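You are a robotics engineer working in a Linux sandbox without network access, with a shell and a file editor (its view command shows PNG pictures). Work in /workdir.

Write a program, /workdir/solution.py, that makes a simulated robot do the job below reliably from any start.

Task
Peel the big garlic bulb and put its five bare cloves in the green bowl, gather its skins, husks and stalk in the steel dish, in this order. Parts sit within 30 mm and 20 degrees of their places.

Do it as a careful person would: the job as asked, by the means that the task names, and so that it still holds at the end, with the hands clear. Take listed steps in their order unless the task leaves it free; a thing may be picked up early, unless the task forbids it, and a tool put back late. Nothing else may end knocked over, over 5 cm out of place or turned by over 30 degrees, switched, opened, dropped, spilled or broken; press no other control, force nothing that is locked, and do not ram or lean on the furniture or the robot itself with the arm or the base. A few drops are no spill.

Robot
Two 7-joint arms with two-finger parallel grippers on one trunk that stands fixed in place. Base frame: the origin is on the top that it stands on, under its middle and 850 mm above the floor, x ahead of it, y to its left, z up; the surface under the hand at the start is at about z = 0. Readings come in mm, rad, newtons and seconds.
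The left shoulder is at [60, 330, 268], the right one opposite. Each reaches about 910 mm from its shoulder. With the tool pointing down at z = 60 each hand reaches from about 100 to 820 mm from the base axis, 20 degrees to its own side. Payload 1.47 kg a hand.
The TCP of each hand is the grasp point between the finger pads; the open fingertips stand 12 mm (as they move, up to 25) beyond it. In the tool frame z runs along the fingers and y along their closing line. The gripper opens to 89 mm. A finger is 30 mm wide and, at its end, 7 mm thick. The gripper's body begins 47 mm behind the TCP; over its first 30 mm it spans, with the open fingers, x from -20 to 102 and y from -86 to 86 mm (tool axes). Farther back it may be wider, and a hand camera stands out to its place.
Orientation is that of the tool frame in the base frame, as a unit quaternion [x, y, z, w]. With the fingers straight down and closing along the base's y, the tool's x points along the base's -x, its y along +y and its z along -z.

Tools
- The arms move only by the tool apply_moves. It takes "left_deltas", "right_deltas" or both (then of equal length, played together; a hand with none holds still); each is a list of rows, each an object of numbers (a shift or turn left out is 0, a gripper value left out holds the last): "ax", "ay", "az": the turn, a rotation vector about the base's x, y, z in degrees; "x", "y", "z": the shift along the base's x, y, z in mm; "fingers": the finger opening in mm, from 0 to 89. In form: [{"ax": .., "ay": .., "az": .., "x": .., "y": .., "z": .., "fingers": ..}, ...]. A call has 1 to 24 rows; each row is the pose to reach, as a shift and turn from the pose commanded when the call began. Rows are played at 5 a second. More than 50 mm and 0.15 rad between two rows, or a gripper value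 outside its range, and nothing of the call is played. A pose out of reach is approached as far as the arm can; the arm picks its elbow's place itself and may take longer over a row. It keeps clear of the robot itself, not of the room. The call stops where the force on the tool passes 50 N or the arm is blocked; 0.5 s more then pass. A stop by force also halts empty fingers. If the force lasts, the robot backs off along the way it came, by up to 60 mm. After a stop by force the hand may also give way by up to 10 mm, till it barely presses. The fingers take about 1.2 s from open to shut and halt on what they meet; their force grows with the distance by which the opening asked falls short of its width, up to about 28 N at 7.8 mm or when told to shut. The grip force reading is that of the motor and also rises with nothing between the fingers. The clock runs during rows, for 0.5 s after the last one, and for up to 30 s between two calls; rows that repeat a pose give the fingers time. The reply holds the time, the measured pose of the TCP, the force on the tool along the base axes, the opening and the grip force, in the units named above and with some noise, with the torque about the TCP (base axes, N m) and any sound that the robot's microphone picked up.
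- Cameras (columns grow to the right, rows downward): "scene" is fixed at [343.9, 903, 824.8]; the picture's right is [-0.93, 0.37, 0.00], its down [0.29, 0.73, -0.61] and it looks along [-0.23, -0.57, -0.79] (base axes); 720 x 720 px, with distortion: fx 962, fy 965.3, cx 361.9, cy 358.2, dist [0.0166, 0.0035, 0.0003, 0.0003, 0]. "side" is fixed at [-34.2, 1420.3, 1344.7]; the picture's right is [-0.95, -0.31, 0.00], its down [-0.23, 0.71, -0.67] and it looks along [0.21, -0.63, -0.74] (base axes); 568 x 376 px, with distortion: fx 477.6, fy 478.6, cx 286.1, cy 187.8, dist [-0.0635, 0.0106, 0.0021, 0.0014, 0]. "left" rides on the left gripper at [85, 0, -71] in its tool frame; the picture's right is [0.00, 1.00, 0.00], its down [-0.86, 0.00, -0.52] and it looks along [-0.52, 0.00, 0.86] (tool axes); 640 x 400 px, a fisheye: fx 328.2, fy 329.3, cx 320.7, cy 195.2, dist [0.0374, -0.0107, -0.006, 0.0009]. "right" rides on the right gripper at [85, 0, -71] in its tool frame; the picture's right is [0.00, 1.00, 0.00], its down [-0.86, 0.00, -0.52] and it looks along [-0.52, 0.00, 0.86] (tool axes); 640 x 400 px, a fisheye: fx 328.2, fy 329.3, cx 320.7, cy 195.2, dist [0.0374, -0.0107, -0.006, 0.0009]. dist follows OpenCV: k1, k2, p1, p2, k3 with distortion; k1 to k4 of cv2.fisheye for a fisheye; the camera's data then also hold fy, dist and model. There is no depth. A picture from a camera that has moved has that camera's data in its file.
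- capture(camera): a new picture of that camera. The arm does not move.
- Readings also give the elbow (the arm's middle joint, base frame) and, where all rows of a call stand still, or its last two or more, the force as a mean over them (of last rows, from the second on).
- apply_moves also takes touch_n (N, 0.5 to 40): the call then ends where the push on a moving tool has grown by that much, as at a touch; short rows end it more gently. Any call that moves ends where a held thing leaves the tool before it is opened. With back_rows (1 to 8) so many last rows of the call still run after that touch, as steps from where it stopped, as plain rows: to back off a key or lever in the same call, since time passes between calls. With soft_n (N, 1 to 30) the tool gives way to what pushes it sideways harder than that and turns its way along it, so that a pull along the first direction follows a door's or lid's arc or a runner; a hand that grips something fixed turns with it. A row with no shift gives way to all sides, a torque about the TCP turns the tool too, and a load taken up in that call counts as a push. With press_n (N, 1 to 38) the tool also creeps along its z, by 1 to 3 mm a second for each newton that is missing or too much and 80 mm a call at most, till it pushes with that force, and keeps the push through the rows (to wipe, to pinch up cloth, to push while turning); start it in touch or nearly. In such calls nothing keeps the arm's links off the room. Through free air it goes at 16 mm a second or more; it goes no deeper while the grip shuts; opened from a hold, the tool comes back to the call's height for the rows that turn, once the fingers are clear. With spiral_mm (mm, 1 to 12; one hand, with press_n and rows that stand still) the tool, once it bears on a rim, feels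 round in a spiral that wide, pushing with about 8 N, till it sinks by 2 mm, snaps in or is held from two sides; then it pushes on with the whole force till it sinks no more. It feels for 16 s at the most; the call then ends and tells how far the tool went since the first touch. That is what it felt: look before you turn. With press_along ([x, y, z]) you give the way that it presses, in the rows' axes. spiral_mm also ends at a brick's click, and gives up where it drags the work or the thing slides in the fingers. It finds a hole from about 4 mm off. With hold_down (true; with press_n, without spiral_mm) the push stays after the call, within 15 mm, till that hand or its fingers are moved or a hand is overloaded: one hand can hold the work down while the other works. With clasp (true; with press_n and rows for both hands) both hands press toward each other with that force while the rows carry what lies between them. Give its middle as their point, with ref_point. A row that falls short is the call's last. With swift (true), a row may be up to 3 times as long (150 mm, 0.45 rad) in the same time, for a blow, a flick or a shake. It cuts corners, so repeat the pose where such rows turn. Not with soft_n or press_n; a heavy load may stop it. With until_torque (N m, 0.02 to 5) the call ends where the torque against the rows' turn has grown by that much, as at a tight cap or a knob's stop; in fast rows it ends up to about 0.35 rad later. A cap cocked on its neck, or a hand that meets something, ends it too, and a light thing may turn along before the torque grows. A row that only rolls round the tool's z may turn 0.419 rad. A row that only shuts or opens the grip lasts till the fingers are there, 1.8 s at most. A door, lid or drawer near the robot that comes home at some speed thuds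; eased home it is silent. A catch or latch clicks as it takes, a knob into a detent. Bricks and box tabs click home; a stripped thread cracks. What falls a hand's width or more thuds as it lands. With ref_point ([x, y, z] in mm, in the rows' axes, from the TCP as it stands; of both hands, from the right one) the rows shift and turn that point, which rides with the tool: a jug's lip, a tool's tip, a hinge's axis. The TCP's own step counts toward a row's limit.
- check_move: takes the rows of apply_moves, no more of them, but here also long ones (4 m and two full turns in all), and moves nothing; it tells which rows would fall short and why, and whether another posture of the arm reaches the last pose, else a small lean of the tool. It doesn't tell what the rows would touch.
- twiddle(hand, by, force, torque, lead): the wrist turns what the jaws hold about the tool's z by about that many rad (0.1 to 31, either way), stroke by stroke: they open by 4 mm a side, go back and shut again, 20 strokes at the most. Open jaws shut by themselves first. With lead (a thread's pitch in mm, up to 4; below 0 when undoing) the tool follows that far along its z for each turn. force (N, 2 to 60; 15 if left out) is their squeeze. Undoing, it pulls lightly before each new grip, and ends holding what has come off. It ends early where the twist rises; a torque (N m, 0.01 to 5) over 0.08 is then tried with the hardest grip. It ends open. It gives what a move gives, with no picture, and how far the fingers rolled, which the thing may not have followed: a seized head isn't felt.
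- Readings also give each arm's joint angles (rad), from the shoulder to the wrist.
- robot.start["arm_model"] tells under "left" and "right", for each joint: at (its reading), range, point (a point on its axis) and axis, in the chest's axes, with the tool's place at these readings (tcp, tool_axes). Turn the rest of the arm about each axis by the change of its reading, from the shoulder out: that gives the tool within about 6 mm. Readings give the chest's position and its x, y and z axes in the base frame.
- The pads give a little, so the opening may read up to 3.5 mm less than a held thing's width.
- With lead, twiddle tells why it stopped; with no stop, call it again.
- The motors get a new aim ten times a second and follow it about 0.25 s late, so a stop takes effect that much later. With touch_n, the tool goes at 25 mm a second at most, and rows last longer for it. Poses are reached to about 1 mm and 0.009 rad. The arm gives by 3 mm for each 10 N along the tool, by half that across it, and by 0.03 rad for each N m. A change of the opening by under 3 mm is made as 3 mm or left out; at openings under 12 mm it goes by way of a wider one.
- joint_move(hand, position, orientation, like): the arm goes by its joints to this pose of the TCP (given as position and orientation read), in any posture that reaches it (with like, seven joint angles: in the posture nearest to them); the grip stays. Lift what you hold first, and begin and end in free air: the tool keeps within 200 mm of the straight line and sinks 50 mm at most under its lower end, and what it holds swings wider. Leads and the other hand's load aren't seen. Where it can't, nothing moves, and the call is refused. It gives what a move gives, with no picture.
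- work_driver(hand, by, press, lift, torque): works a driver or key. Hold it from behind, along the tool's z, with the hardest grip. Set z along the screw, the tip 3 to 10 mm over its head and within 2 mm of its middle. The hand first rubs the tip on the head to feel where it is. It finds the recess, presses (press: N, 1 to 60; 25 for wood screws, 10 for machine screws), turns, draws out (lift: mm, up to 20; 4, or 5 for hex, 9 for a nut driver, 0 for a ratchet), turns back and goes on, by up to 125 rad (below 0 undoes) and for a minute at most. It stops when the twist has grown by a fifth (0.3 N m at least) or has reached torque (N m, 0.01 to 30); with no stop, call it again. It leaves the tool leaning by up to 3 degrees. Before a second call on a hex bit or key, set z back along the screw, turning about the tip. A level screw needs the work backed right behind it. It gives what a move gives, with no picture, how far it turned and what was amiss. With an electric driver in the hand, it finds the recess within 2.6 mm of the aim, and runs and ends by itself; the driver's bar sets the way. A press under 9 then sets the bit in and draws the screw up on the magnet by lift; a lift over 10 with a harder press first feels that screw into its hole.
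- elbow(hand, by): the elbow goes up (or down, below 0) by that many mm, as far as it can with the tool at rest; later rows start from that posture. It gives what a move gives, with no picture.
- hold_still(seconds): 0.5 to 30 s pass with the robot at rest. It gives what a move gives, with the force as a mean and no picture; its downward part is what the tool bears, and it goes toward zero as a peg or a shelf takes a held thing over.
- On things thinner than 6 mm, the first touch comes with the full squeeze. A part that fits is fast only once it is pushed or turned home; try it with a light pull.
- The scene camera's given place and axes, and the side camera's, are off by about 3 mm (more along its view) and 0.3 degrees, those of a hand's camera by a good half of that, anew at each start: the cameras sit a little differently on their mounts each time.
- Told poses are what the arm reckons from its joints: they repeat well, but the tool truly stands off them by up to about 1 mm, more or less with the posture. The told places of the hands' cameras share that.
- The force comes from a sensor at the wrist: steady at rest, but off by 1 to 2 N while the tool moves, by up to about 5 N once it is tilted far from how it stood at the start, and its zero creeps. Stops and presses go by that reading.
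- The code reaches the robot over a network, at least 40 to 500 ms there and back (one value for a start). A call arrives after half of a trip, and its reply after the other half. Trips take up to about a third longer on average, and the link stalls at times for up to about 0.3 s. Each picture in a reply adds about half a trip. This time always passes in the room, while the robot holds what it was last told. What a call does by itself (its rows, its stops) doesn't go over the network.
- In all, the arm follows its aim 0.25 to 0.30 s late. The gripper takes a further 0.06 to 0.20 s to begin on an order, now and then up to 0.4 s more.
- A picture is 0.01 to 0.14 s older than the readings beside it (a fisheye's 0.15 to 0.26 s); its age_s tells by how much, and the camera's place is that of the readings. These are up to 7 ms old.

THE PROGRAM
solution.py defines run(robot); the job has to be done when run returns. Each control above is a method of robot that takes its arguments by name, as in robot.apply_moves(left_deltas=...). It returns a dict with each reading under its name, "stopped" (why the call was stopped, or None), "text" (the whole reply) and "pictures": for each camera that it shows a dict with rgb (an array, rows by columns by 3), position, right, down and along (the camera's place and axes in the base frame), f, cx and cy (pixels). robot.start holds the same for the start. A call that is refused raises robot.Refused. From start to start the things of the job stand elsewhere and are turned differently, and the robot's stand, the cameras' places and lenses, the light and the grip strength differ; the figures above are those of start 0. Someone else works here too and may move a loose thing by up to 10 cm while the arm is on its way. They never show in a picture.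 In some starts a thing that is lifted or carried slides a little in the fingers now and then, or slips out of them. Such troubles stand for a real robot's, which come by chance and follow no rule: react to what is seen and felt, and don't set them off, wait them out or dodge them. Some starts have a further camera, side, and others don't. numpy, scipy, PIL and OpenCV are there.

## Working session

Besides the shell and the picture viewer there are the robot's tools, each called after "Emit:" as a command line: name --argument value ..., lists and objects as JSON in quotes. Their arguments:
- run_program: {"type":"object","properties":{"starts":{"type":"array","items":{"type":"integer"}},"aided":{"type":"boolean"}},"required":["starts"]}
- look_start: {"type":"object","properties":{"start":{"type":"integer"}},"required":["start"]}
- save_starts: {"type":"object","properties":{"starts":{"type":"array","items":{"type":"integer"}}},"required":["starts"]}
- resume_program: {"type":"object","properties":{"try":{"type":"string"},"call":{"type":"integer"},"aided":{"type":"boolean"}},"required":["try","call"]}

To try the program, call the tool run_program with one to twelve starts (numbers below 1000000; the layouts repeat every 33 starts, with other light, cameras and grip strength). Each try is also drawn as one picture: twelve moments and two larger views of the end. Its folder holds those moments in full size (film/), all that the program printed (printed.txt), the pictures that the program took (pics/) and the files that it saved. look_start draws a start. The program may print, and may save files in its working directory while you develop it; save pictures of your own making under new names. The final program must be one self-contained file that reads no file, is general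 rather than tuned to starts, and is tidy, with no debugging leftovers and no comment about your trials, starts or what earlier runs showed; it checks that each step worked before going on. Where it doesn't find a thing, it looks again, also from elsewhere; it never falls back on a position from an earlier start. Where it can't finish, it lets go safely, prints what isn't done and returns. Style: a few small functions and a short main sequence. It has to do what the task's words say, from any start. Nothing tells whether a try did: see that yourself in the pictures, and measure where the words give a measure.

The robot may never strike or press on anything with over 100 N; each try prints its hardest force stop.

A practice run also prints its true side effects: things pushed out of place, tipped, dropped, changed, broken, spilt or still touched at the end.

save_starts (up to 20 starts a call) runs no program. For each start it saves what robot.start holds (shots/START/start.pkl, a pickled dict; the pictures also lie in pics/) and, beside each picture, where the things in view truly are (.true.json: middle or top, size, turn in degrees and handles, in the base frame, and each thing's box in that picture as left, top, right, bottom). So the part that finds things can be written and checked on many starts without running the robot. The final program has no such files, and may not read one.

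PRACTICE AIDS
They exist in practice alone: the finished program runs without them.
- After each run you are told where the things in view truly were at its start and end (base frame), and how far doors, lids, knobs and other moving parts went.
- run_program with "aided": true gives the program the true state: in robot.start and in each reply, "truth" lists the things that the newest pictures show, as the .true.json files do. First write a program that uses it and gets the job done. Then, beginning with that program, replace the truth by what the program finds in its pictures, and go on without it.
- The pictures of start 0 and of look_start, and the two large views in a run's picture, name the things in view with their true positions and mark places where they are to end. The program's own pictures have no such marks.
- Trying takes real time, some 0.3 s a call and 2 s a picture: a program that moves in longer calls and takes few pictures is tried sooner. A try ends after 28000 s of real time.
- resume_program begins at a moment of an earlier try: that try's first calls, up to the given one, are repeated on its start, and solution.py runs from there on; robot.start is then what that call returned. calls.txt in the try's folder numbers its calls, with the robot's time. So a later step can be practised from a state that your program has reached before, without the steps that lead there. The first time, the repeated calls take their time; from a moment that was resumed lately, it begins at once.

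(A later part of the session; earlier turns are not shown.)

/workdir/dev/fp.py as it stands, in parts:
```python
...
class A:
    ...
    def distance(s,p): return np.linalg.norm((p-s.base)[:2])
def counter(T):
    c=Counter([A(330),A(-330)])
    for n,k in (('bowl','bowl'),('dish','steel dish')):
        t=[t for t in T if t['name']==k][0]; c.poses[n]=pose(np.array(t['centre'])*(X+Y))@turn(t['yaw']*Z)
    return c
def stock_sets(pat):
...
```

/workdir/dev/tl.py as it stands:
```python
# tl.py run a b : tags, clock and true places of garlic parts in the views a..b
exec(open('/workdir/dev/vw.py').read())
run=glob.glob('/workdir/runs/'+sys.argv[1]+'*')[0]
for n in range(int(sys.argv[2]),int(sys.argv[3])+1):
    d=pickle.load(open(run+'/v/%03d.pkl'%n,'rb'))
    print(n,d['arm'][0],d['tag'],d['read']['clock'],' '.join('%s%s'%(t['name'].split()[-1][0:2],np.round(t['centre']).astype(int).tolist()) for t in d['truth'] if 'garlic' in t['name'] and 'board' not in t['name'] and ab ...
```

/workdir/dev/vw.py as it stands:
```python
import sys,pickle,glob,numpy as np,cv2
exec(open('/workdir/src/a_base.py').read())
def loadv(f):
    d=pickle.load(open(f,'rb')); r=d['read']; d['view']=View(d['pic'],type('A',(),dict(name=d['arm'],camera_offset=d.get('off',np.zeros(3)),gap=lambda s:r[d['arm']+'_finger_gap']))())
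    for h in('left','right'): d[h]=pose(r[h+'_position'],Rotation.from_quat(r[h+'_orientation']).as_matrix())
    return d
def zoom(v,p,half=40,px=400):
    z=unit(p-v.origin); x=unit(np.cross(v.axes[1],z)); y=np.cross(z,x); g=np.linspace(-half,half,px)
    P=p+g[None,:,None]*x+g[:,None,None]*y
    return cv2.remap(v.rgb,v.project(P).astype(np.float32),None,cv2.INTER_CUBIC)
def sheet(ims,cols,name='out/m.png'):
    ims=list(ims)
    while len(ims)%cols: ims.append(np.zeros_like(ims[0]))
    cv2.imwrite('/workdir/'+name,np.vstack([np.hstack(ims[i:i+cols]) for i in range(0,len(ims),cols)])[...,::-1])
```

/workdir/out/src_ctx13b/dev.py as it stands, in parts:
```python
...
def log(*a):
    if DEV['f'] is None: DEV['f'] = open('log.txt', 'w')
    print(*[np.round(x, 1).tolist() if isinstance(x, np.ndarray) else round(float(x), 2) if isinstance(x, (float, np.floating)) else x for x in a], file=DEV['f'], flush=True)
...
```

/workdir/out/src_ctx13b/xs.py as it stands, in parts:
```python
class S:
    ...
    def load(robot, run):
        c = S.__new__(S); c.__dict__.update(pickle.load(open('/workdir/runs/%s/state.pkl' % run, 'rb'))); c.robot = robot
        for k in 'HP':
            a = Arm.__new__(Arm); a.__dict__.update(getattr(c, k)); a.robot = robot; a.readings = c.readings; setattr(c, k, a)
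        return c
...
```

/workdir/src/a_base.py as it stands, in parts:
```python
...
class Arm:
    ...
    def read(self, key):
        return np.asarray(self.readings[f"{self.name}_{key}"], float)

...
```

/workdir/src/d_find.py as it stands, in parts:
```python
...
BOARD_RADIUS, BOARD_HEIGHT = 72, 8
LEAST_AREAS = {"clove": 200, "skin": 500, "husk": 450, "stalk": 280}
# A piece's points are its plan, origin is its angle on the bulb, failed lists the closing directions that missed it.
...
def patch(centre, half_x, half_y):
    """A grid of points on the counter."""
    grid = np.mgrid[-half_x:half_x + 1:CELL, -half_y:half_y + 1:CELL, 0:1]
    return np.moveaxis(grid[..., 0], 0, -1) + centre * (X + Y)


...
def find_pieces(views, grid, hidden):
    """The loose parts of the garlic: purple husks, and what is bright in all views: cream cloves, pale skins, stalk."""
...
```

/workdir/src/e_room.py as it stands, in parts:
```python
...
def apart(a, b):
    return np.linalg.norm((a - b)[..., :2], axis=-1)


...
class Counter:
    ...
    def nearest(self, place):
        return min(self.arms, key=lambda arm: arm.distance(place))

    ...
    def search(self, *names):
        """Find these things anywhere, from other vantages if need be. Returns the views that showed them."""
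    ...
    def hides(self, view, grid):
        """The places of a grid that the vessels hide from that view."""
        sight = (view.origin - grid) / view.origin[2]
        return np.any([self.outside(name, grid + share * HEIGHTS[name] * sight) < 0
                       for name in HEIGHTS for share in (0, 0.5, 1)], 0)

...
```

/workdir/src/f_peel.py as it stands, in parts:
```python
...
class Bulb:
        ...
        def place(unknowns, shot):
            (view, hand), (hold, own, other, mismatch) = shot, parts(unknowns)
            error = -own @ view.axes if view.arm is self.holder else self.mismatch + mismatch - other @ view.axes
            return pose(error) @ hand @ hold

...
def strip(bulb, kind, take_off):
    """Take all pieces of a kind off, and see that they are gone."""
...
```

View /workdir/out/m.png

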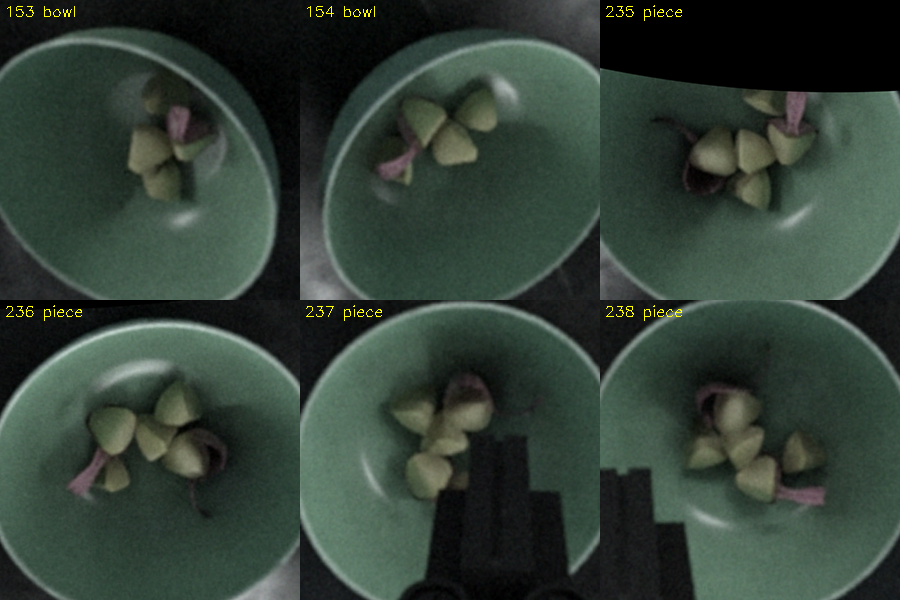

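```bash
cd /workdir; python3 - <<'EOF'
import re,collections
c=collections.defaultdict(collections.Counter)
prev=None
T=collections.defaultdict(collections.Counter)
for l in open('/workdir/out/husks.txt'):
    m=re.search(r'runs/(\d+)_(\w+).*husk (\d+) +\| g([\d.]+)(.*?) v(-?\d\.\d)(.*)',l)
    if not m: print(l); continue
    a=m[3]; c[a]['n']+=1
    pop='pop' in m[5]
    c[a]['nopop']+= not pop and float(m[4])>5
    c[a]['popstuck']+= pop and 'CLAMP' in l
    c[a]['opop']+='o<pop> AGAIN' in l
    c[a]['ok']+='True' in l
    key=(m[1],m[2],a)
    before = 'first' if not prev or prev[0]!=key else prev[1]
    cl=l.split('CLAMP')[1] if 'CLAMP' in l else ''
    res=('pop' if pop else 'nopop')+('-ok' if 'True' in l else '-g0' if 'False' in l else '-along' if 'cream' in l else '-stuck')+('/snap' if 'snap' in cl else '/nosnap' if cl else '')+('/opop' if 'o<pop' in cl else '')
    T[before][res]+=1
    prev=(key,res)
for a in c: print(a,dict(c[a]))
for k in T: print(k,dict(T[k]))
EOF
grep "husk 18 " out/husks.txt | sed -e 's/  */ /g' -e 's/log.txt//' -e 's/runs.//' -e 's/ up s.*//' -e 's/cream.*True/True/'| cut -c1-130 | tail -62
```

```text
162 {'n': 70, 'nopop': 10, 'popstuck': 10, 'opop': 1, 'ok': 50}
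90 {'n': 77, 'nopop': 12, 'popstuck': 15, 'opop': 1, 'ok': 49}
18 {'n': 81, 'nopop': 26, 'popstuck': 9, 'opop': 16, 'ok': 44}
306 {'n': 65, 'nopop': 8, 'popstuck': 7, 'opop': 0, 'ok': 47}
234 {'n': 77, 'nopop': 6, 'popstuck': 18, 'opop': 0, 'ok': 42}
first {'nopop-stuck/nosnap': 20, 'pop-ok': 160, 'pop-stuck/snap': 33, 'nopop-g0': 9, 'nopop-stuck/nosnap/opop': 6, 'pop-stuck/snap/opop': 4, 'nopop-stuck/snap': 7, 'pop-stuck/nosnap': 5, 'nopop-stuck/snap/opop': 2, 'pop-g0': 5, 'pop-along/snap/opop': 1, 'pop-along/snap': 1}
nopop-stuck/nosnap {'pop-ok': 18, 'pop-stuck/snap': 5, 'pop-stuck/nosnap': 1, 'pop-g0': 1, 'nopop-g0': 1}
pop-stuck/snap {'pop-ok': 30, 'pop-stuck/snap': 9, 'nopop-stuck/nosnap': 5, 'nopop-stuck/snap': 1, 'pop-g0': 1, 'nopop-stuck/nosnap/opop': 1}
nopop-stuck/nosnap/opop {'nopop-stuck/snap': 3, 'nopop-stuck/snap/opop': 2, 'nopop-ok': 3, 'nopop-along/snap': 1}
nopop-stuck/snap {'nopop-stuck/nosnap/opop': 2, 'pop-ok': 9, 'pop-g0': 1}
nopop-stuck/snap/opop {'nopop-ok': 2, 'nopop-along/nosnap': 1, 'nopop-g0': 1}
pop-stuck/snap/opop {'nopop-stuck/snap': 2, 'nopop-ok': 2}
pop-stuck/nosnap {'pop-ok': 5, 'nopop-ok': 1}
nopop-along/nosnap {'nopop-g0': 1}
nopop-g0 {'nopop-g0': 3, 'nopop-stuck/nosnap': 1}
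pop-along/snap/opop {'nopop-ok': 1}
pop-along/snap {'pop-ok': 1}
pop-g0 {'nopop-g0': 1}
nopop-along/snap {'nopop-g0': 1}
101_start2010/:husk 18 | g8.7<pop> v0.0 -0.0 0.0 -0.1 0.1 0.1 0.1 0.1 0.1 True
103_start1980/:husk 18 | g8.8<pop> v0.0 -0.0 -0.0 -0.1 -0.0 -0.0 -0.0 0.0 -0.0 True
103_start1994/:husk 18 | g8.8<pop> v-0.0 -0.0 -0.1 -0.1 0.1 -0.1 0.1 0.1 0.0 True
103_start1999/:husk 18 | g0.0 v0.0 False
106_start3300/:husk 18 | g8.9<pop> v-0.0 -0.1 -0.1 -0.2 -0.1 -0.2 -0.1 -0.2 -0.2 True
106_start3314/:husk 18 | g8.8<pop> v-0.0 0.1 0.1 0.1 0.1 -0.0 -0.2 0.2 0.1 True
106_start3319/:husk 18 | g8.7<pop> v0.1 0.0 -0.0 0.1 -0.1 -0.0 -0.1 -0.0 -0.0 True
110_start3300/:husk 18 | g8.9<pop> v0.0 0.0 -0.0 0.5 0.8<snap> f-0.0 B o<pop> CLAMP g30.0 [-0.5 -1.2 -4.4] <snap> o<pop> AGAIN
110_start3300/:husk 18 | g8.9 v-0.1 0.1 0.0 0.0 0.1 0.1 0.2 -0.1 0.1 True
110_start3308/:husk 18 | g8.7<pop> v0.0 -0.1 -0.0 -0.0 -0.2 0.0 -0.2 -0.1 -0.0 True
110_start3319/:husk 18 | g8.7<pop> v0.1 0.1 -0.0 0.1 0.1 0.3 0.1 0.2 0.2 True
110_start3322/:husk 18 | g8.7<pop> v-0.0 0.1 -0.1 0.2 0.2 0.1 0.1 -0.1 0.1 True
110_start3326/:husk 18 | g8.5 v-0.5 -0.2 -0.1 1.0 f1.1 B o CLAMP g30.3 [-0.4 -0.6 -3.2] <snap> o<pop> AGAIN
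110_start3326/:husk 18 | g0.0 v0.0 False
110_start3326/:husk 18 | g0.0 v-0.0 False
110_start3326/:husk 18 | g0.0 v0.0 False
110_start3326/:husk 18 | g0.0 v-0.3 False
110_start6601/:husk 18 | g8.7<pop> v-0.1 -0.0 -0.1 0.1 -0.0 0.1 -0.1 0.1 -0.0 True
111_start3326/:husk 18 | g8.9<pop> v0.0 0.0 0.1 0.2 1.1 f0.0 B o CLAMP g29.2 [-0.3 -0.3 -3.9] <snap> o AGAIN
111_start3326/:husk 18 | g0.0<pop> v0.1 False <thud>
111_start6603/:husk 18 | g8.9<pop> v0.0 0.4 0.3 0.2 1.7 f-0.1 B o CLAMP g30.7 [-1.1 -0.1 -3.1] <snap> o<pop> AGAIN
111_start6603/:husk 18 | g8.9 v0.1 -0.1 -0.1 -0.2 0.0 0.0 0.3 0.0 0.3 True
111_start6606/:husk 18 | g8.7<pop> v0.1 -0.1 -0.3 -0.2 -0.1 -0.0 -0.1 -0.1 0.0 cream 0.53 purple 0.38 [ 0.2 -0. -0.1]<pop> [1.2 0.
111_start6606/:husk 18 | g8.7 v0.0 -0.0 0.0 0.1 0.2 0.1 0.1 0.1 0.1 True
111_start6607/:husk 18 | g8.9 v-0.6 0.2 0.2 1.6 f0.1 B<pop> o CLAMP g30.0 [-0.9 -0.2 -2.9] <snap> o AGAIN
111_start6607/:husk 18 | g0.0<pop> v-0.2 False <thud>
111_start6609/:husk 18 | g8.8<pop> v-0.1 0.0 -0.1 -0.1 -0.0 0.2 0.0 0.0 0.2 True
111_start6610/:husk 18 | g8.6<pop> v-0.1 0.1 0.0 0.2 0.2 0.1 0.1 0.2 0.3 True
112_start6611/:husk 18 | g8.8<pop> v-0.1 0.1 0.0 -0.1 -0.1 0.0 -0.0 0.0 -0.0 True
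112_start6616/:husk 18 | g8.7<pop> v0.2 -0.0 -0.1 0.1 0.0 0.1 0.1 0.2 0.3 True
112_start6623/:husk 18 | g8.8<pop> v-0.2 -0.1 -0.0 -0.1 0.0 0.0 0.2 0.1 0.1 True
116_start6609/:husk 18 | g8.8<pop> v-0.0 -0.2 -0.1 -0.0 0.0 0.0 -0.0 0.1 -0.1 True
116_start6612/:husk 18 | g8.9<pop> v-0.0 -0.2 -0.2 -0.1 -0.0 -0.1 -0.0 -0.2 0.0 True
116_start6613/:husk 18 | g8.8 v0.1 0.4 0.3 1.6 f-0.4 B<pop> o CLAMP g29.6 [-0.5 0.1 -2.9] <snap> o AGAIN
116_start6613/:husk 18 | g8.8<pop> v0.5 -0.1 -0.2 -0.3 -0.1 -0.0 0.1 0.0 0.1 True
116_start6615/:husk 18 | g8.7<pop> v-0.1 -0.0 0.1 0.0 0.1 -0.2 0.0 -0.1 -0.1 True
116_start6616/:husk 18 | g8.7<pop> v0.0 -0.0 0.1 0.0 -0.1 -0.0 0.1 0.0 0.1 True
116_start6626/:husk 18 | g8.8<pop> v0.0 -0.2 -0.1 -0.1 -0.1 0.0 -0.1 0.0 0.0 True
120_start6620/:husk 18 | g8.7<thud><pop> v-0.1 -0.1 -0.0 -0.0 -0.0 0.2 -0.0 0.2 0.0 True
120_start6621/:husk 18 | g8.9<pop> v0.1 0.1 0.7 1.6 f0.3 B o CLAMP g30.7 [-0.5 0.4 -4.8] <snap> o AGAIN
120_start6621/:husk 18 | g8.9<pop> v0.5 -0.5 -0.3 -0.3 -0.1 -0.0 0.0 -0.0 0.1 True
120_start6624/:husk 18 | g8.8<pop> v0.1 -0.1 -0.1 -0.0 0.0 0.0 0.0 -0.0 0.0 True
120_start6627/:husk 18 | g8.7<pop> v-0.0 -0.1 -0.0 -0.1 -0.0 -0.1 0.1 0.1 0.1 True
120_start6628/:husk 18 | g8.8<pop> v-0.0 -0.1 -0.1 0.0 0.2 1.0 f-0.5 B o CLAMP g30.4 [-0.8 -0.6 -3.2] <snap> o AGAIN
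120_start6628/:husk 18 | g8.8<pop> v0.2 0.1 0.5 0.5 1.1 f-0.5 B o CLAMP g30.0 [-0.6 0.2 -2.9] <snap> o AGAIN
120_start6628/:husk 18 | g8.8<pop> v-0.1 0.2 -0.0 -0.1 0.1 -0.0 -0.0 0.1 -0.0 True
120_start6629/:husk 18 | g8.7 v-0.5 0.3 1.4 f-0.2 B o CLAMP g31.3 [-1. -0.7 -2.7] o<pop> AGAIN
120_start6629/:husk 18 | g8.5 v0.1 0.1 0.1 1.2<pop, thud> f0.1 B o CLAMP g30.4 [-0.6 -0.2 -2.5] <snap> o<pop> AGAIN
120_start6629/:husk 18 | g8.7 v0.0 -0.0 -0.1 0.2 0.1 0.1 0.1 0.1 0.1 True
121_start6631/:husk 18 | g8.7<pop> v0.1 -0.1 -0.1 -0.1 -0.1 -0.1 -0.1 -0.1 0.0 True
121_start6632/:husk 18 | g8.8<pop> v0.2 -0.0 -0.0 -0.0 0.0 -0.1 -0.0 -0.0 0.1 True
121_start6635/:husk 18 | g8.8<pop> v0.1 -0.1 1.1 f0.3 B o CLAMP g30.8 [-0.7 1. -3.5] <snap> o<pop> AGAIN
121_start6635/:husk 18 | g8.8 v0.0 0.0 0.1 0.7 1.4 f-0.1 B o CLAMP g30.8 [-1. 0. -2.7] <snap> o AGAIN
121_start6635/:husk 18 | g8.8<pop> v-0.1 -0.1 -0.1 -0.1 -0.1 0.1 0.1 0.0 0.2 True
121_start6642/:husk 18 | g8.8 v-0.5 0.1 0.8 f0.0 B o CLAMP g30.8 [-0.7 -0.4 -2.9] o<pop> AGAIN
121_start6642/:husk 18 | g8.8 v0.2 0.1 0.3 0.8 f0.2 B o CLAMP g29.6 [-0.4 -0.2 -3.2] <snap> o AGAIN
121_start6642/:husk 18 | g8.8 v-0.7 0.0 0.9 f0.4 B o CLAMP g30.8 [-0.6 -0.5 -2.9] o<pop> AGAIN
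121_start6642/:husk 18 | g8.8 v0.0 0.3 0.3 0.3 0.3 0.3 0.2 0.3 0.3 True
121_start6648/:husk 18 | g8.8<thud> v-0.8 0.1 1.2 f0.3 B o CLAMP g30.0 [0.8 0.1 1.8] o<pop> AGAIN
121_start6648/:husk 18 | g8.8 v-0.1 -0.1 -0.0 0.0 0.0 -0.1 -0.0 -0.0 -0.0 cream 0.50 purple 0.33 [ 0. -0. 0.]<pop, pop, thud> [0.2
121_start6648/:husk 18 | g0.0 v0.1 False
121_start6650/:husk 18 | g9.0<pop> v-0.1 -0.1 0.3 0.3 0.4 0.2 0.5 0.5 0.4 True
```

```bash
cd /workdir; grep -v "^   fit" runs/121_start6632/log.txt | sed -e 's/  */ /g' | cut -c1-200 | head -48;  python3 dev/tl.py 121_start6632 36 52
```

```text
search {'bulb': [244.0, -118.0], 'bowl': [198.0, 136.0], 'dish': [270.0, -312.0]}
foreign [('clove', [458.0, 627.0])]
bulb [242.3, -121.7] 93.0 true ([242.0, -121.0, 52.0], 92.0)
regrip 72.0 [350.7, 119.7, -8.2] 20.0
skin 0 | g18.5<pop> v-0.5 0.2 0.3 0.8<snap> f0.0 B o AGAIN up s2 h5 c0
skin 0 | g18.5<pop> v0.5 0.0 0.0 0.0 0.0 0.1 0.1 0.2 0.1 True up s2 h5 c0
 lay skin [400.0, -480.0] 20.0 True 48.9 151.6
skin 180 | g18.5 v-0.4 -0.1 0.2 0.5 0.5 0.5 0.9<pop> f0.0 B<snap> o AGAIN up s1 h5 c0
skin 180 | g18.5<pop> v0.4 0.3 0.2 0.2 0.2 0.3 0.3 0.3 0.4 True up s1 h5 c0
 lay skin [400.0, -170.0] 20.0 True 48.8 208.0
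inspect skin [(0, 0.97), (180, 0.7)] []
husk 162 | g8.8 v-0.3 0.3 1.1 f0.2 B o CLAMP g30.4 [-0.5 1.3 -4.1] o AGAIN up s0 h5 c4
husk 162 | g8.8<pop> v0.2 -0.0 0.0 0.1 0.2 0.1 0.2 0.3 0.3 cream 0.00 purple 0.73 True up s0 h5 c4
 lay husk [370.0, -100.0] 12.47 True 32.0 292.0
husk 90 | g8.8<pop> v-0.2 0.0 0.1 -0.0 -0.1 -0.0 0.0 0.0 -0.1 cream 0.00 purple 0.85 True up s0 h4 c5
 lay husk [330.0, -40.0] 20.0 True 30.7 331.4
husk 18 | g8.8<pop> v0.2 -0.0 -0.0 -0.0 0.0 -0.1 -0.0 -0.0 0.1 cream 0.00 purple 0.65 True up s0 h3 c4
 lay husk [400.0, -30.0] 14.37 True 30.3 377.5
husk 306 | g8.3<pop> v0.5 0.1 0.1 0.0 0.2 -0.0 0.1 -0.1 0.3 cream 0.00 purple 0.27 True up s0 h2 c5
 STOP right 418.9 stopped (right hand): the held thing left the tool; the commanded pose is now the measured
 lay husk [160.0, -30.0] 14.69 False 46.0 423.0
 STOP right 442.3 stopped in row 1 (right hand): the held thing left the tool; the commanded pose is now the
husk 234 | g0.0<thud><pop><pop, thud> v0.1 False up s0 h1 c4
inspect husk [(162, 0.0), (90, 0.0), (18, 0.0), (306, 0.0), (234, 0.99)] [234]
 STOP right 475.0 stopped in row 1 (right hand): the held thing left the tool; the commanded pose is now the
husk 234 | g0.0 v-0.5 False up s0 h1 c4
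inspect husk [(162, 0.0), (90, 0.0), (18, 0.0), (306, 0.0), (234, 0.85)] [234]
 STOP right 506.9 stopped in row 1 (right hand): the held thing left the tool; the commanded pose is now the
husk 234 | g0.0 v0.6 False up s0 h1 c4
inspect husk [(162, 0.0), (90, 0.0), (18, 0.0), (306, 0.0), (234, 0.72)] [234]
husk 234 | g1.3 v-0.9 0.4 1.0 f-0.1 B o CLAMP g28.3 [-0.2 0.7 -4.5] <thud> o AGAIN up s0 h0 c4
husk 234 | g0.0 v0.0 False up s0 h0 c4
inspect husk [(162, 0.0), (90, 0.0), (18, 0.0), (306, 0.0), (234, 0.0)] []
regrip 609.1 [349.9, 119.4, -5.9] 20.0
clove 18 at [400. 40.] gap 16 touch 1.3 off 1 J[-0.1 0.9 -2.8] 1.7 -0.9pop, pop <pop, pop> 648.4
clove 90 at [340. 60.] gap 16 touch -2.7 off 2 J[0.2 0.8 2.1] 0.6 3.1 5.5 9.0 10.9 668.8
clove 162 at [400. 100.] gap 11 touch 1.5 off 0 J[0.1 0.9 0.9] <pop> 684.2
clove 234 at [340. 120.] gap 12 touch 1.2 off -1 J[ 0.1 0.9 -0.4] <pop> 697.8
clove 306 at [380. 170.] gap 14 touch -2.9 off -1 J[-0.1 1. -1.7] 2.6 7.4 7.2 10.4 714.1
inspect clove [(18, 0.0), (90, 0.0), (162, 0.97), (162, 1.0), (162, 0.83), (162, 0.19), (234, 1.0), (234, 1.0), (234, 0.84), (234, 0.9), (306, 0.07)] [234]
clove 234 at [350. 220.] gap 14 touch -3.2 off -2 J[ 0.1 1. -0.5] -0.1 0.2 2.8 6.2 6.8 7.7 8.7 789.9
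inspect clove [(18, 0.0), (90, 0.0), (162, 0.0), (234, 0.85), (234, 0.0), (306, 0.06)] []
stalk at [260.0, 0.0] gap 10.02 way -148.77 touch -0.07
 look 103 clove [400.0, 40.0] clove [-13, -11] [432, 21, 20] (clove 2); clove [18, 11] [436, 22, 19] (clove 2)
pick clove left open 44 clear 5 z 26.8 gap 22.4
 put True 13.28 [212.6, 125.6, 67.6] 874.4
 look 109 clove [340.0, 60.0] 
 look 113 clove [400.0, 100.0] 
36 l inside 362.0 cl[365,-7,116] cl[363,8,107] cl[347,13,104] cl[348,-15,121] hu[351,-48,154] hu[328,-41,10] hu[372,-102,11] hu[331,7,122] hu[347,-11,132] sk[402,-175,15] st[351,13,134]
37 r aim-husk-306 393.9 cl[365,-6,115] cl[362,8,107] cl[345,13,104] cl[332,-1,112] cl[348,-16,121] hu[400,-32,11] hu[328,-41,10] hu[372,-102,11] hu[331,5,122] hu[348,-11,132] sk[402,-175,15] st[350,13,134]
38 l aim-husk-306 393.9 cl[365,-6,115] cl[362,8,107] cl[345,13,104] cl[332,-1,112] cl[348,-16,121] hu[400,-32,11] hu[328,-41,10] hu[372,-102,11] hu[331,5,122] hu[348,-11,132] sk[402,-175,15] st[350,13,134]
39 l inside 409.4 cl[364,-8,116] cl[364,7,108] cl[349,14,104] cl[333,3,110] cl[346,-15,120] hu[400,-32,11] hu[328,-41,10] hu[372,-102,11] hu[332,9,120] hu[346,-51,156] sk[402,-175,15] st[351,13,134]
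40 r aim-husk-234 437.2 cl[362,11,106] cl[345,12,105] cl[335,0,112] cl[367,-6,116] hu[400,-32,11] hu[328,-41,10] hu[372,-102,11] hu[345,-10,131] hu[-68,-117,10] sk[402,-175,15] st[351,13,134]
41 l aim-husk-234 437.2 cl[362,11,106] cl[345,12,105] cl[335,0,112] cl[367,-6,116] hu[400,-32,11] hu[328,-41,10] hu[372,-102,11] hu[345,-10,131] hu[-68,-117,10] sk[402,-175,15] st[351,13,134]
42 r sight 448.7 cl[353,-14,120] cl[365,-3,114] cl[368,-17,7] cl[334,-7,116] hu[400,-32,11] hu[345,-79,10] hu[372,-102,11] hu[339,21,116] hu[-68,-117,10] sk[402,-175,15] st[351,13,134]
43 l sight 448.7 cl[353,-14,120] cl[365,-3,114] cl[368,-17,7] cl[334,-7,116] hu[400,-32,11] hu[345,-79,10] hu[372,-102,11] hu[339,21,116] hu[-68,-117,10] sk[402,-175,15] st[351,13,134]
44 r bears-husk-162 453.2 cl[344,13,104] cl[335,0,112] cl[368,-17,7] cl[365,-9,117] cl[364,11,106] hu[400,-32,11] hu[345,-79,10] hu[372,-102,11] hu[366,-4,130] hu[-68,-117,10] sk[402,-175,15] st[351,13,134]
45 r bears-husk-90 456.0 cl[334,-1,113] cl[345,-12,119] cl[368,-17,7] cl[365,9,108] cl[342,15,104] hu[400,-32,11] hu[345,-79,10] hu[372,-102,11] hu[367,16,119] hu[-68,-117,10] sk[402,-175,15] st[350,13,135]
46 r bears-husk-18 459.1 cl[347,-14,120] cl[363,-8,117] cl[368,-17,7] cl[332,-2,113] hu[400,-32,11] hu[345,-79,10] hu[372,-102,11] hu[346,23,115] hu[-68,-117,10] sk[402,-175,15] st[350,12,135]
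47 r bears-husk-306 462.1 cl[365,-7,116] cl[363,8,108] cl[368,-17,7] cl[332,1,112] cl[347,-16,121] hu[400,-32,11] hu[345,-79,10] hu[372,-102,11] hu[331,8,123] hu[-68,-117,10] sk[402,-175,15] st[351,13,134]
48 r bears-husk-234 467.6 cl[363,10,106] cl[346,13,104] cl[368,-17,7] cl[367,-7,116] hu[400,-32,11] hu[345,-79,10] hu[372,-102,11] hu[344,-8,133] hu[-68,-117,10] sk[402,-175,15] st[351,14,134]
49 r aim-husk-234 469.4 cl[363,10,106] cl[346,13,104] cl[368,-17,7] cl[345,-14,120] cl[367,-7,116] hu[400,-32,11] hu[345,-79,10] hu[372,-102,11] hu[344,-8,133] hu[-68,-117,10] sk[402,-175,15] st[351,13,134]
50 l aim-husk-234 469.4 cl[363,10,106] cl[346,13,104] cl[368,-17,7] cl[345,-14,120] cl[367,-7,116] hu[400,-32,11] hu[345,-79,10] hu[372,-102,11] hu[344,-8,133] hu[-68,-117,10] sk[402,-175,15] st[351,13,134]
51 r sight 481.2 cl[352,-15,121] cl[365,-5,115] cl[368,-17,7] cl[334,-7,116] hu[400,-32,11] hu[345,-79,10] hu[372,-102,11] hu[340,21,116] hu[-68,-117,10] sk[402,-175,15] st[351,12,135]
52 l sight 481.2 cl[352,-15,121] cl[365,-5,115] cl[368,-17,7] cl[334,-7,116] hu[400,-32,11] hu[345,-79,10] hu[372,-102,11] hu[340,21,116] hu[-68,-117,10] sk[402,-175,15] st[351,12,135]
```

```bash
cd /workdir; ls runs/121_start6632 runs/121_start6632/film; grep -n "41[5-9]\.\|42[0-3]\." runs/121_start6632/calls.txt | cut -c1-330; python3 -c "
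import cv2,glob,numpy as np
f=sorted(glob.glob('/workdir/runs/121_start6632/film/*'))
print(f)
im=cv2.imread(f[-1]); print(im.shape); cv2.imwrite('/workdir/out/m.png',im)"
```

```text
runs/121_start6632:
calls.txt
film
film.png
log.txt
pics
printed.txt
solution.py
v

runs/121_start6632/film:
00_0s.png
01_65s.png
02_111s.png
03_158s.png
04_248s.png
05_388s.png
06_596s.png
07_778s.png
08_960s.png
09_1124s.png
10_1384s.png
11_1660s.png
294:294 416.0 s joint_move
295:295 416.8 s apply_moves
296:296 418.9 s joint_move
297:297 419.8 s apply_moves
298:298 421.4 s joint_move
299:299 423.0 s apply_moves
927:927 1415.8 s apply_moves
928:928 1417.2 s apply_moves
929:929 1418.4 s apply_moves
930:930 1419.8 s apply_moves
931:931 1422.4 s joint_move
932:932 1422.5 s capture
['/workdir/runs/121_start6632/film/00_0s.png', '/workdir/runs/121_start6632/film/01_65s.png', '/workdir/runs/121_start6632/film/02_111s.png', '/workdir/runs/121_start6632/film/03_158s.png', '/workdir/runs/121_start6632/film/04_248s.png', '/workdir/runs/121_start6632/film/05_388s.png', '/workdir/runs/121_start6632/film/06_596s.png', '/workdir/runs/121_start6632/film/07_778s.png', '/workdir/runs/121_start6632/film/08_960s.png', '/workdir/runs/121_start6632/film/09_1124s.png', '/workdir/runs/121_start6632/film/10_1384s.png', '/workdir/runs/121_start6632/film/11_1660s.png']
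(400, 640, 3)
```

View /workdir/out/m.png

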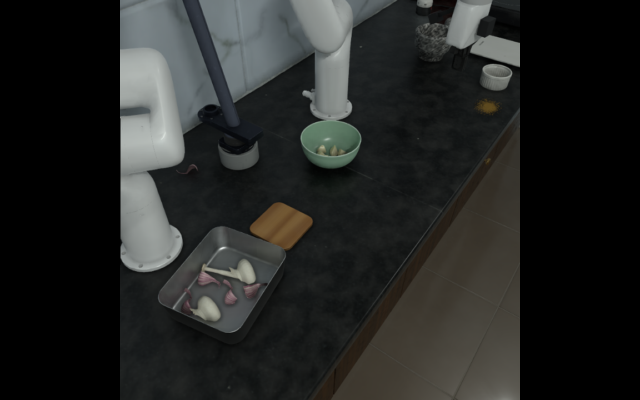

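```bash
cd /workdir; cat > dev/lost.py <<'EOF'
import re,glob,pickle,numpy as np,sys
n_lay=0;n_put=0
for run in sorted(glob.glob('/workdir/runs/1[0-9][0-9]_*')):
    try: L=open(run+'/log.txt').read().splitlines()
    except: continue
    n_lay+=sum(l.strip().startswith('lay') for l in L); n_put+=sum(l.strip().startswith('put') for l in L)
    ev=[]
    for i,l in enumerate(L):
        m=re.match(r'\s+lay (\w+) \[([-\d.]+), ([-\d.]+)\] \S+ False \S+ (\S+)',l)
        if m:
            g=[re.search(r'\| (g[\d.]+)',x) for x in L[max(0,i-6):i]]; g=[x[1] for x in g if x]
            st=[x.split()[2] for x in L[max(0,i-3):i] if 'STOP' in x]
            ev.append((m[1],float(m[2]),float(m[3]),float(m[4]),g[-1:],st))
    if not ev: continue
    V=[pickle.load(open(f,'rb')) for f in sorted(glob.glob(run+'/v/*.pkl'))]
    calls=[x.split() for x in open(run+'/calls.txt')]
    for k,x,y,t,g,st in ev:
        before={tuple(np.round(q['centre'][:2]/8)) for v in V if v['read']['clock']<t for q in v['truth'] if q['name'].endswith(k) and q['centre'][2]<40}
        new=None
        for v in V:
            if v['read']['clock']>t:
                c=[q['centre'] for q in v['truth'] if q['name'].endswith(k) and q['centre'][2]<40 and tuple(np.round(q['centre'][:2]/8)) not in before]
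                if c: new=np.round(c).tolist(); break
        c=[z[3] for z in calls if len(z)>3 and st and z[1]==st[-1]]
        print(run[-14:],k,'spot',x,y,g,c,'->',new)
print(n_lay,n_put)
EOF
python3 dev/lost.py; grep -c "put False" runs/1[012]*/log.txt | grep -v ":0"
```

```text
runs/110_start3308/log.txt:1
runs/111_start6606/log.txt:1
runs/111_start6609/log.txt:1
runs/118_start6615/log.txt:1
runs/119_start6615/log.txt:1
runs/120_start6620/log.txt:1Traceback (most recent call last):
  File "/workdir/dev/lost.py", line 18, in <module>
    before={tuple(np.round(q['centre'][:2]/8)) for v in V if v['read']['clock']<t for q in v['truth'] if q['name'].endswith(k) and q['centre'][2]<40}
                           ~~~~~~~~~~~~~~~^~
TypeError: unsupported operand type(s) for /: 'list' and 'int'
```

```bash
cd /workdir; sed -i "s|np.round(q\['centre'\]\[:2\]/8)|np.round(np.array(q['centre'][:2])/8)|g" dev/lost.py; python3 dev/lost.py
```

```text
/101_start2003 skin spot 370.0 400.0 ['g18.3'] ['joint_move'] -> [[340.0, 76.0, 22.0]]
/105_start1989 husk spot 400.0 160.0 [] [] -> [[404.0, 175.0, 10.0]]
/110_start3308 husk spot 400.0 120.0 ['g8.7'] [] -> [[407.0, 141.0, 3.0]]
/110_start3319 husk spot 360.0 270.0 ['g8.4'] [] -> [[378.0, 245.0, 6.0]]
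/110_start3326 husk spot 400.0 210.0 ['g8.9'] [] -> [[398.0, 219.0, 10.0]]
/110_start6601 husk spot 400.0 210.0 ['g8.7'] [] -> [[410.0, 192.0, 11.0]]
/112_start6611 skin spot 400.0 480.0 ['g18.5'] ['apply_moves'] -> [[397.0, 515.0, 15.0]]
/112_start6611 skin spot 400.0 370.0 ['g18.5'] ['apply_moves'] -> [[392.0, 389.0, 15.0]]
/120_start6620 husk spot 400.0 330.0 ['g8.7'] ['apply_moves'] -> [[408.0, 358.0, 6.0]]
/121_start6632 husk spot 160.0 -30.0 ['g8.3'] ['joint_move'] -> [[-68.0, -117.0, 10.0]]
/121_start6648 husk spot 400.0 220.0 ['g8.8'] ['joint_move'] -> [[304.0, 53.0, 6.0]]
308 488
```

```bash
cd /workdir; cat dev/cl.py dev/fp.py dev/rep.py; cat mky.sh src/y0.py src/y17.py; nproc
```

```text
# recall on close looks: cl.py '<glob>' boost1,boost2
exec(open('/workdir/dev/fp.py').read().split("if __name__")[0])
import re
def sets(pat):
    for r in sorted(glob.glob('runs/'+pat)):
        try: L=open(r+'/log.txt').read()
        except FileNotFoundError: continue
        last=0; n=0
        for m in re.finditer(r'look (\d+) (\w+) \[([-\d.]+), ([-\d.]+)\]',L):
            N=int(m[1]); fs=[]
            for k in range(N,max(last,N-4),-1):
                f=r+'/v/%03d.pkl'%k
                if pickle.load(open(f,'rb'))['tag']!='piece': break
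                fs.insert(0,f)
            last=N; n+=1
            if len(fs)>1 and n<30: yield fs,np.array([float(m[3]),float(m[4]),0])
BOOST=eval(sys.argv[2])
def work(a):
    global bright
    fs,p=a; D=[loadv(f) for f in fs]; V=[d['view'] for d in D]
    T=list({(t['name'],tuple(t['centre'])):t for d in D for t in d['truth']}.values())
    r=fs[0].split('/v/')[0]; TV=[]
    for f in sorted(glob.glob(r+'/v/*.pkl'),reverse=True):
        TV+=pickle.load(open(f,'rb'))['truth']
        if {'bowl','steel dish'}<={t['name'] for t in TV}: break
    try: c=counter(TV)
    except IndexError: return None
    G=[t for t in T if 'garlic' in t['name'] and 'board' not in t['name']]
    P=[t for t in G if t['name'].split()[-1] in COUNTS and min(c.outside(n,np.array(t['centre'],float)) for n in HEIGHTS)>0 and t['centre'][2]<40 and apart(np.array(t['centre']),p)<60]
    out={}
    for b in BOOST:
        S=c.strays(V[:2],patch(p,140,140))
        miss=[(t['name'][-5:],[int(x) for x in t['centre'][:2]]) for t in P if not any(apart(q.place,np.array(t['centre']))<22 and t['name'].endswith(q.kind) for q in S)]
        fp=[(q.kind,q.place[:2].astype(int).tolist()) for q in S if not any(apart(q.place,np.array(t['centre']))<(40 if q.kind=='stalk' else 25) and t['name'].endswith(q.kind) for t in G) and abs(q.place[1])<505]
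        cl=[(len(q.points)*4,min(apart(q.place,np.array(t['centre'])) for t in G)) for q in S if q.kind=='clove' and any(apart(q.place,np.array(t['centre']))<20 and t['name'].endswith('clove') for t in P)]
        out[b]=(len(P),miss,fp,cl)
    return fs[0][5:-4],out
if __name__=='__main__':
    from multiprocessing import Pool
    R=[r for r in Pool(3).map(work,list(sets(sys.argv[1]))) if r]
    for b in BOOST:
        cl=np.array([x for f,o in R for x in o[b][3]])
        print(b,len(R),'pieces',sum(o[b][0] for f,o in R),'missed',sum(len(o[b][1]) for f,o in R),'false',sum(len(o[b][2]) for f,o in R),'area',np.percentile(cl[:,0],[0,5,50,95,100]),'err',np.percentile(cl[:,1],[50,95,100]).round(1))
        seen=set()
        for f,o in R:
            key=(f.split('/')[0],str([(k,[round(x,-1) for x in p]) for k,p in o[b][1]+o[b][2]]))
            if (o[b][1] or o[b][2]) and key not in seen: seen.add(key); print('  ',f,'miss',o[b][1],'fp',o[b][2][:4])
# recall and false positives of strays over saved view sets
exec(open('/workdir/dev/vw.py').read())
DEV={}
for n in 'b_bulb c_fit d_find e_room'.split(): exec(open(f'/workdir/src/{n}.py').read())
class A:
    def __init__(s,y): s.base=np.array([60,y,0.])
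    def distance(s,p): return np.linalg.norm((p-s.base)[:2])
def counter(T):
    c=Counter([A(330),A(-330)])
    for n,k in (('bowl','bowl'),('dish','steel dish')):
        t=[t for t in T if t['name']==k][0]; c.poses[n]=pose(np.array(t['centre'])*(X+Y))@turn(t['yaw']*Z)
    return c
def stock_sets(pat):
    for r in sorted(glob.glob('runs/'+pat)):
        cur=[]; n=0
        for f in sorted(glob.glob(r+'/v/*.pkl'))[50:]:
            if pickle.load(open(f,'rb'))['tag']=='stock':
                cur.append(f)
                if len(cur)==4:
                    yield cur; cur=[]; n+=1
                    if n>2: break
def work(fs):
    D=[loadv(f) for f in fs]; V=[d['view'] for d in D]; T=list({(t['name'],tuple(t['centre'])):t for d in D for t in d['truth']}.values())
    try: c=counter(T)
    except IndexError: return None
    P=[t for t in T if t['name'].split()[-1] in COUNTS and min(c.outside(n,np.array(t['centre'],float)) for n in HEIGHTS)>0]
    out={}
    for name,sets in (('all',[V]),('pairs',[V[:2],V[2:],V])):
        S=[p for v in sets for p in c.strays(v,WHOLE) if abs(p.place[1])<480 or min(c.outside(n,p.place) for n in HEIGHTS)<80]
        miss=[(t['name'][-5:],[int(x) for x in t['centre'][:2]]) for t in P if not any(apart(p.place,np.array(t['centre']))<28 for p in S)]
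        fp=[(p.kind,p.place[:2].astype(int).tolist()) for p in S if not any(apart(p.place,np.array(t['centre']))<40 for t in P)]
        out[name]=(len(P),miss,fp)
    return fs[0][5:-4],out
if __name__=='__main__':
    from multiprocessing import Pool
    R=[r for r in Pool(2).map(work,list(stock_sets(sys.argv[1]))) if r]
    for name in ('all','pairs'):
        print(name,len(R),'pieces',sum(o[name][0] for f,o in R),'missed',sum(len(o[name][1]) for f,o in R),'false',sum(len(o[name][2]) for f,o in R))
        for f,o in R:
            if o[name][1] or o[name][2]: print('  ',f,'miss',o[name][1],'fp',o[name][2][:4])
def rep(f,*pairs):
    p='/workdir/src/'+f; s=open(p).read()
    for a,b in zip(pairs[::2],pairs[1::2]):
        assert s.count(a)==1,(f,s.count(a),a); s=s.replace(a,b)
    open(p,'w').write(s)
#!/bin/bash
cat src/a_base.py src/dev.py src/b_bulb.py src/c_fit.py src/d_find.py src/e_room.py src/f_peel.py src/g_main.py src/y0.py src/$1.py > solution.py
python3 -c "exec(open('solution.py').read())"; wc -l solution.py
def state(bulb):
    inv = np.linalg.inv(bulb.frame()); out = ''
    for k in ('skin', 'husk', 'clove'):
        o = []
        for t in truth(k):
            if 'big' not in t['name'] and k != 'husk': continue
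            d = carry(inv, t['centre'])
            if np.hypot(*d[:2]) < 26 and 15 < d[2] < 45: o.append('%d' % (azimuth(d) % 360) + ('^' if d[2] > {'husk': 39.3, 'clove': 27.5, 'skin': 99}[k] else ''))
            elif t['centre'][2] > 50: o.append('H')
        if k != 'skin' or o: out += ' %s:%s' % (k[0], ','.join(sorted(o)))
    return out
def setup(robot):
    readings = dict(robot.start); counter = Counter([Arm(robot, n, readings) for n in ("left", "right")])
    T = {t['name']: t for t in robot.start['truth']}
    for arm in sorted(counter.arms, key=lambda arm: -arm.side * arm.aim[1, 3]): arm.park()
    if any(n not in T for n in ('big garlic stalk', 'bowl', 'steel dish')):
        for arm in counter.arms:
            arm.travel(downward([350, 200 * arm.side, 330], 0)); arm.look(); T.update({t['name']: t for t in DEV['truth']}); arm.park()
    for n, m in (('bulb', 'big garlic stalk'), ('bowl', 'bowl'), ('dish', 'steel dish')):
        counter.poses[n] = pose(np.array(T[m]['centre']) * (1, 1, 0)) @ turn(T[m]['yaw'] * Z)
    hand = min(counter.arms, key=lambda a: a.distance(counter.place('bulb'))); standing = counter.poses['bulb']; hand.grip(36)
    counter.boards.append(standing[:3, 3]); near = hand.distance(standing[:3, 3]) < NEAR
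    goal = hand.over(carry(standing, 78 * Z)); hand.travel(pose(35 * Z) @ goal); hand.line(goal, step=8, rest=1); hand.grip(0)
    bulb = Bulb(counter, hand, standing); hand.shift(60 * Z, step=15)
    if near: bulb.regrip(103)
    bulb.calibrate(); P = bulb.puller; i = 0
    for angle in SKINS: pull_off(bulb, 'skin', angle)
    return bulb
def drop(bulb, kind, angle):
    P = bulb.puller; bulb.left[kind].remove(angle); i = DEV['i'] = DEV.get('i', 0) + 1
    P.line(pose([-10 * i, 90 * P.side, 30]) @ P.aim); P.grip(PINCHES[kind].opening + 10); P.shift(0 * Z, rest=1); heard(); P.line(pose([10 * i, -80 * P.side, -25]) @ P.aim)
SKINS = (0, 180)
def run(robot):
    readings = dict(pickle.load(open('/workdir/shots/15/start.pkl', 'rb'))); readings.update(robot.start)
    counter = Counter([Arm(robot, n, readings) for n in ("left", "right")]); hand, other = counter.arms
    counter.poses = dict(bowl=pose([274, -206, 0]), dish=pose([234, 200, 0]) @ turn(-108 * Z), bulb=pose([169, -16, 0]))
    hand.shut = True
    full = pluck(counter, hand); log(full.name, full.holds()); full.look()
    log(deliver(counter, full, 'husk'))
2
```

```bash
cd /workdir; cp -r src out/src_ctx14a; sed -i 's|        S=c.strays(V\[:2\],patch(p,140,140))|        LEAST_AREAS["husk"]=b or 450; S=c.strays(V[:2],patch(p,140,140))|' dev/cl.py; time python3 dev/cl.py '12[01]*' '[450,280]' 2>&1 | cut -c1-170
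```

```text
450 238 pieces 249 missed 22 false 1 area [232. 324. 400. 488. 544.] err [2.7 6.4 7.6]
   120_start6621/v/109 miss [] fp [('husk', [288, -448])]
   121_start6632/v/150 miss [(' husk', [345, -85])] fp []
   121_start6648/v/091 miss [(' husk', [312, 64])] fp []
   121_start6648/v/093 miss [(' husk', [263, 32])] fp []
   121_start6648/v/131 miss [(' husk', [315, 65])] fp []
   121_start6648/v/133 miss [(' husk', [315, 66])] fp []
280 238 pieces 249 missed 2 false 1 area [232. 324. 400. 488. 544.] err [2.7 6.4 7.6]
   120_start6621/v/109 miss [] fp [('husk', [288, -448])]
   121_start6632/v/150 miss [(' husk', [345, -85])] fp []
   121_start6648/v/093 miss [(' husk', [263, 32])] fp []
real	0m25.761s
user	0m40.141s
sys	0m7.965s
```

```bash
cd /workdir; python3 dev/fp.py '1[12][016]*' > out/fp450.txt 2>&1; sed -i 's/"husk": 450/"husk": 280/' src/d_find.py; python3 dev/fp.py '1[12][016]*' > out/fp280.txt 2>&1; grep "^all\|^pairs" out/fp450.txt out/fp280.txt; diff out/fp450.txt out/fp280.txt | cut -c1-200 | head -30; python3 dev/cl.py '11*' '[280]' 2>&1 | cut -c1-170; python3 dev/zs.py 120_start6621 109,110 70 2 "[288,-448,7]"; cp out/m.png out/m1.png;  python3 dev/zs.py 121_start6632 150,151 70 2 "[345,-85,7]"; python3 -c "
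import cv2,numpy as np
cv2.imwrite('out/m.png',np.hstack([cv2.imread('out/m1.png'),cv2.imread('out/m.png')]))"
```

```text
out/fp450.txt:all 59 pieces 260 missed 41 false 10
out/fp450.txt:pairs 59 pieces 260 missed 36 false 17
out/fp280.txt:all 59 pieces 260 missed 41 false 10
out/fp280.txt:pairs 59 pieces 260 missed 36 false 17
280 315 pieces 341 missed 6 false 0 area [292. 323. 420. 476. 684.] err [3.3 6.3 7.1]
   110_start6601/v/069 miss [('stalk', [329, -46])] fp []
   111_start3326/v/068 miss [('clove', [406, -27])] fp []
   111_start3326/v/072 miss [('clove', [402, -90])] fp []
   111_start3326/v/076 miss [('clove', [359, -188])] fp []
   111_start6609/v/117 miss [('stalk', [396, 38])] fp []
   112_start6611/v/096 miss [(' skin', [397, 515])] fp []
```

View /workdir/out/m.png

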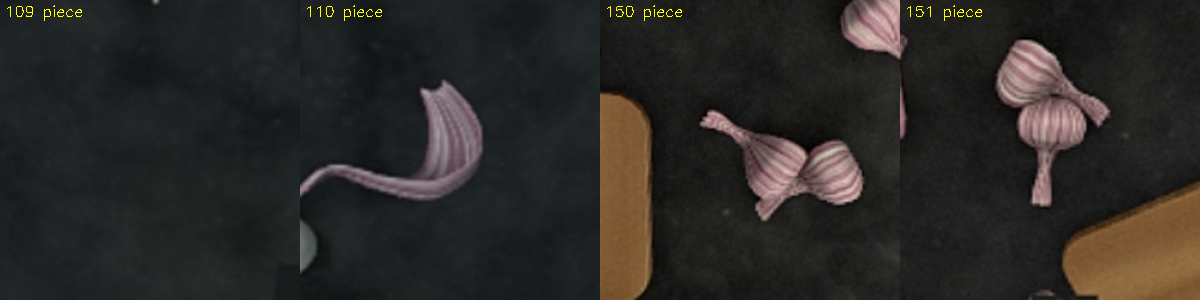

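```bash
cd /workdir; cat > dev/bk.py <<'EOF'
# pieces found behind x=60 in the stock surveys
exec(open('/workdir/dev/fp.py').read().split("if __name__")[0])
G=patch(0*X,150,500)
def work(fs):
    D=[loadv(f) for f in fs]; V=[d['view'] for d in D]; T=list({(t['name'],tuple(t['centre'])):t for d in D for t in d['truth']}.values())
    try: c=counter(T)
    except IndexError: return None
    o=[]
    for name,v in (('all',V),('l',V[:2]),('r',V[2:])):
        o+=[(name,p.kind,p.place[:2].astype(int).tolist(),len(p.points)*4) for p in find_pieces(v,G,[c.hides(w,G) for w in v]) if p.place[0]<110 and c.nearest(p.place).distance(p.place)>80 and apart(p.place,20*X)>60]
    return fs[0][5:-4],o
if __name__=='__main__':
    from multiprocessing import Pool
    R=[r for r in Pool(2).map(work,list(stock_sets(sys.argv[1]))) if r]
    print(len(R))
    for f,o in R:
        if o: print(f,o)
EOF
python3 dev/bk.py '1[012][0-9]*' | cut -c1-220
```

```text
81
101_start1997/v/091 [('all', 'skin', [-9, -393], 784), ('r', 'skin', [-13, -390], 760)]
101_start2003/v/091 [('all', 'skin', [-13, -395], 916), ('r', 'skin', [-15, -392], 836)]
101_start2003/v/127 [('all', 'skin', [-15, -397], 912)]
106_start3300/v/089 [('all', 'stalk', [-86, 52], 1140)]
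106_start3319/v/101 [('r', 'skin', [-12, -392], 764)]
110_start3300/v/110 [('all', 'skin', [-10, -395], 732), ('r', 'skin', [-12, -392], 664)]
110_start3300/v/146 [('all', 'skin', [-20, -392], 876), ('r', 'skin', [-20, -392], 876)]
110_start3319/v/134 [('all', 'skin', [-14, -397], 904), ('r', 'skin', [-16, -394], 836)]
110_start6601/v/083 [('all', 'skin', [90, 20], 4320)]
111_start6606/v/099 [('all', 'skin', [77, 25], 4876)]
111_start6606/v/135 [('all', 'skin', [78, 28], 4508)]
111_start6609/v/137 [('all', 'skin', [-107, 132], 2116)]
112_start6611/v/136 [('all', 'skin', [105, 0], 2276)]
112_start6623/v/089 [('all', 'skin', [-9, -395], 816), ('r', 'skin', [-11, -392], 732)]
116_start6612/v/121 [('all', 'skin', [-105, 132], 1984)]
120_start6628/v/101 [('all', 'skin', [74, 49], 4364)]
120_start6628/v/137 [('all', 'skin', [74, 51], 4284)]
120_start6629/v/106 [('all', 'stalk', [22, 89], 532)]
120_start6629/v/152 [('all', 'stalk', [22, 89], 544)]
121_start6632/v/138 [('all', 'husk', [-59, -109], 316), ('l', 'husk', [-59, -112], 624)]
121_start6632/v/174 [('all', 'husk', [-58, -109], 336), ('l', 'husk', [-58, -111], 588)]
121_start6642/v/138 [('all', 'skin', [-110, 135], 2016)]
121_start6648/v/119 [('all', 'skin', [98, 90], 1420)]
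121_start6648/v/155 [('all', 'skin', [-106, 140], 1832), ('all', 'skin', [99, 89], 1540)]
121_start6648/v/195 [('all', 'skin', [-106, 139], 1920), ('all', 'skin', [97, 89], 1252)]
```

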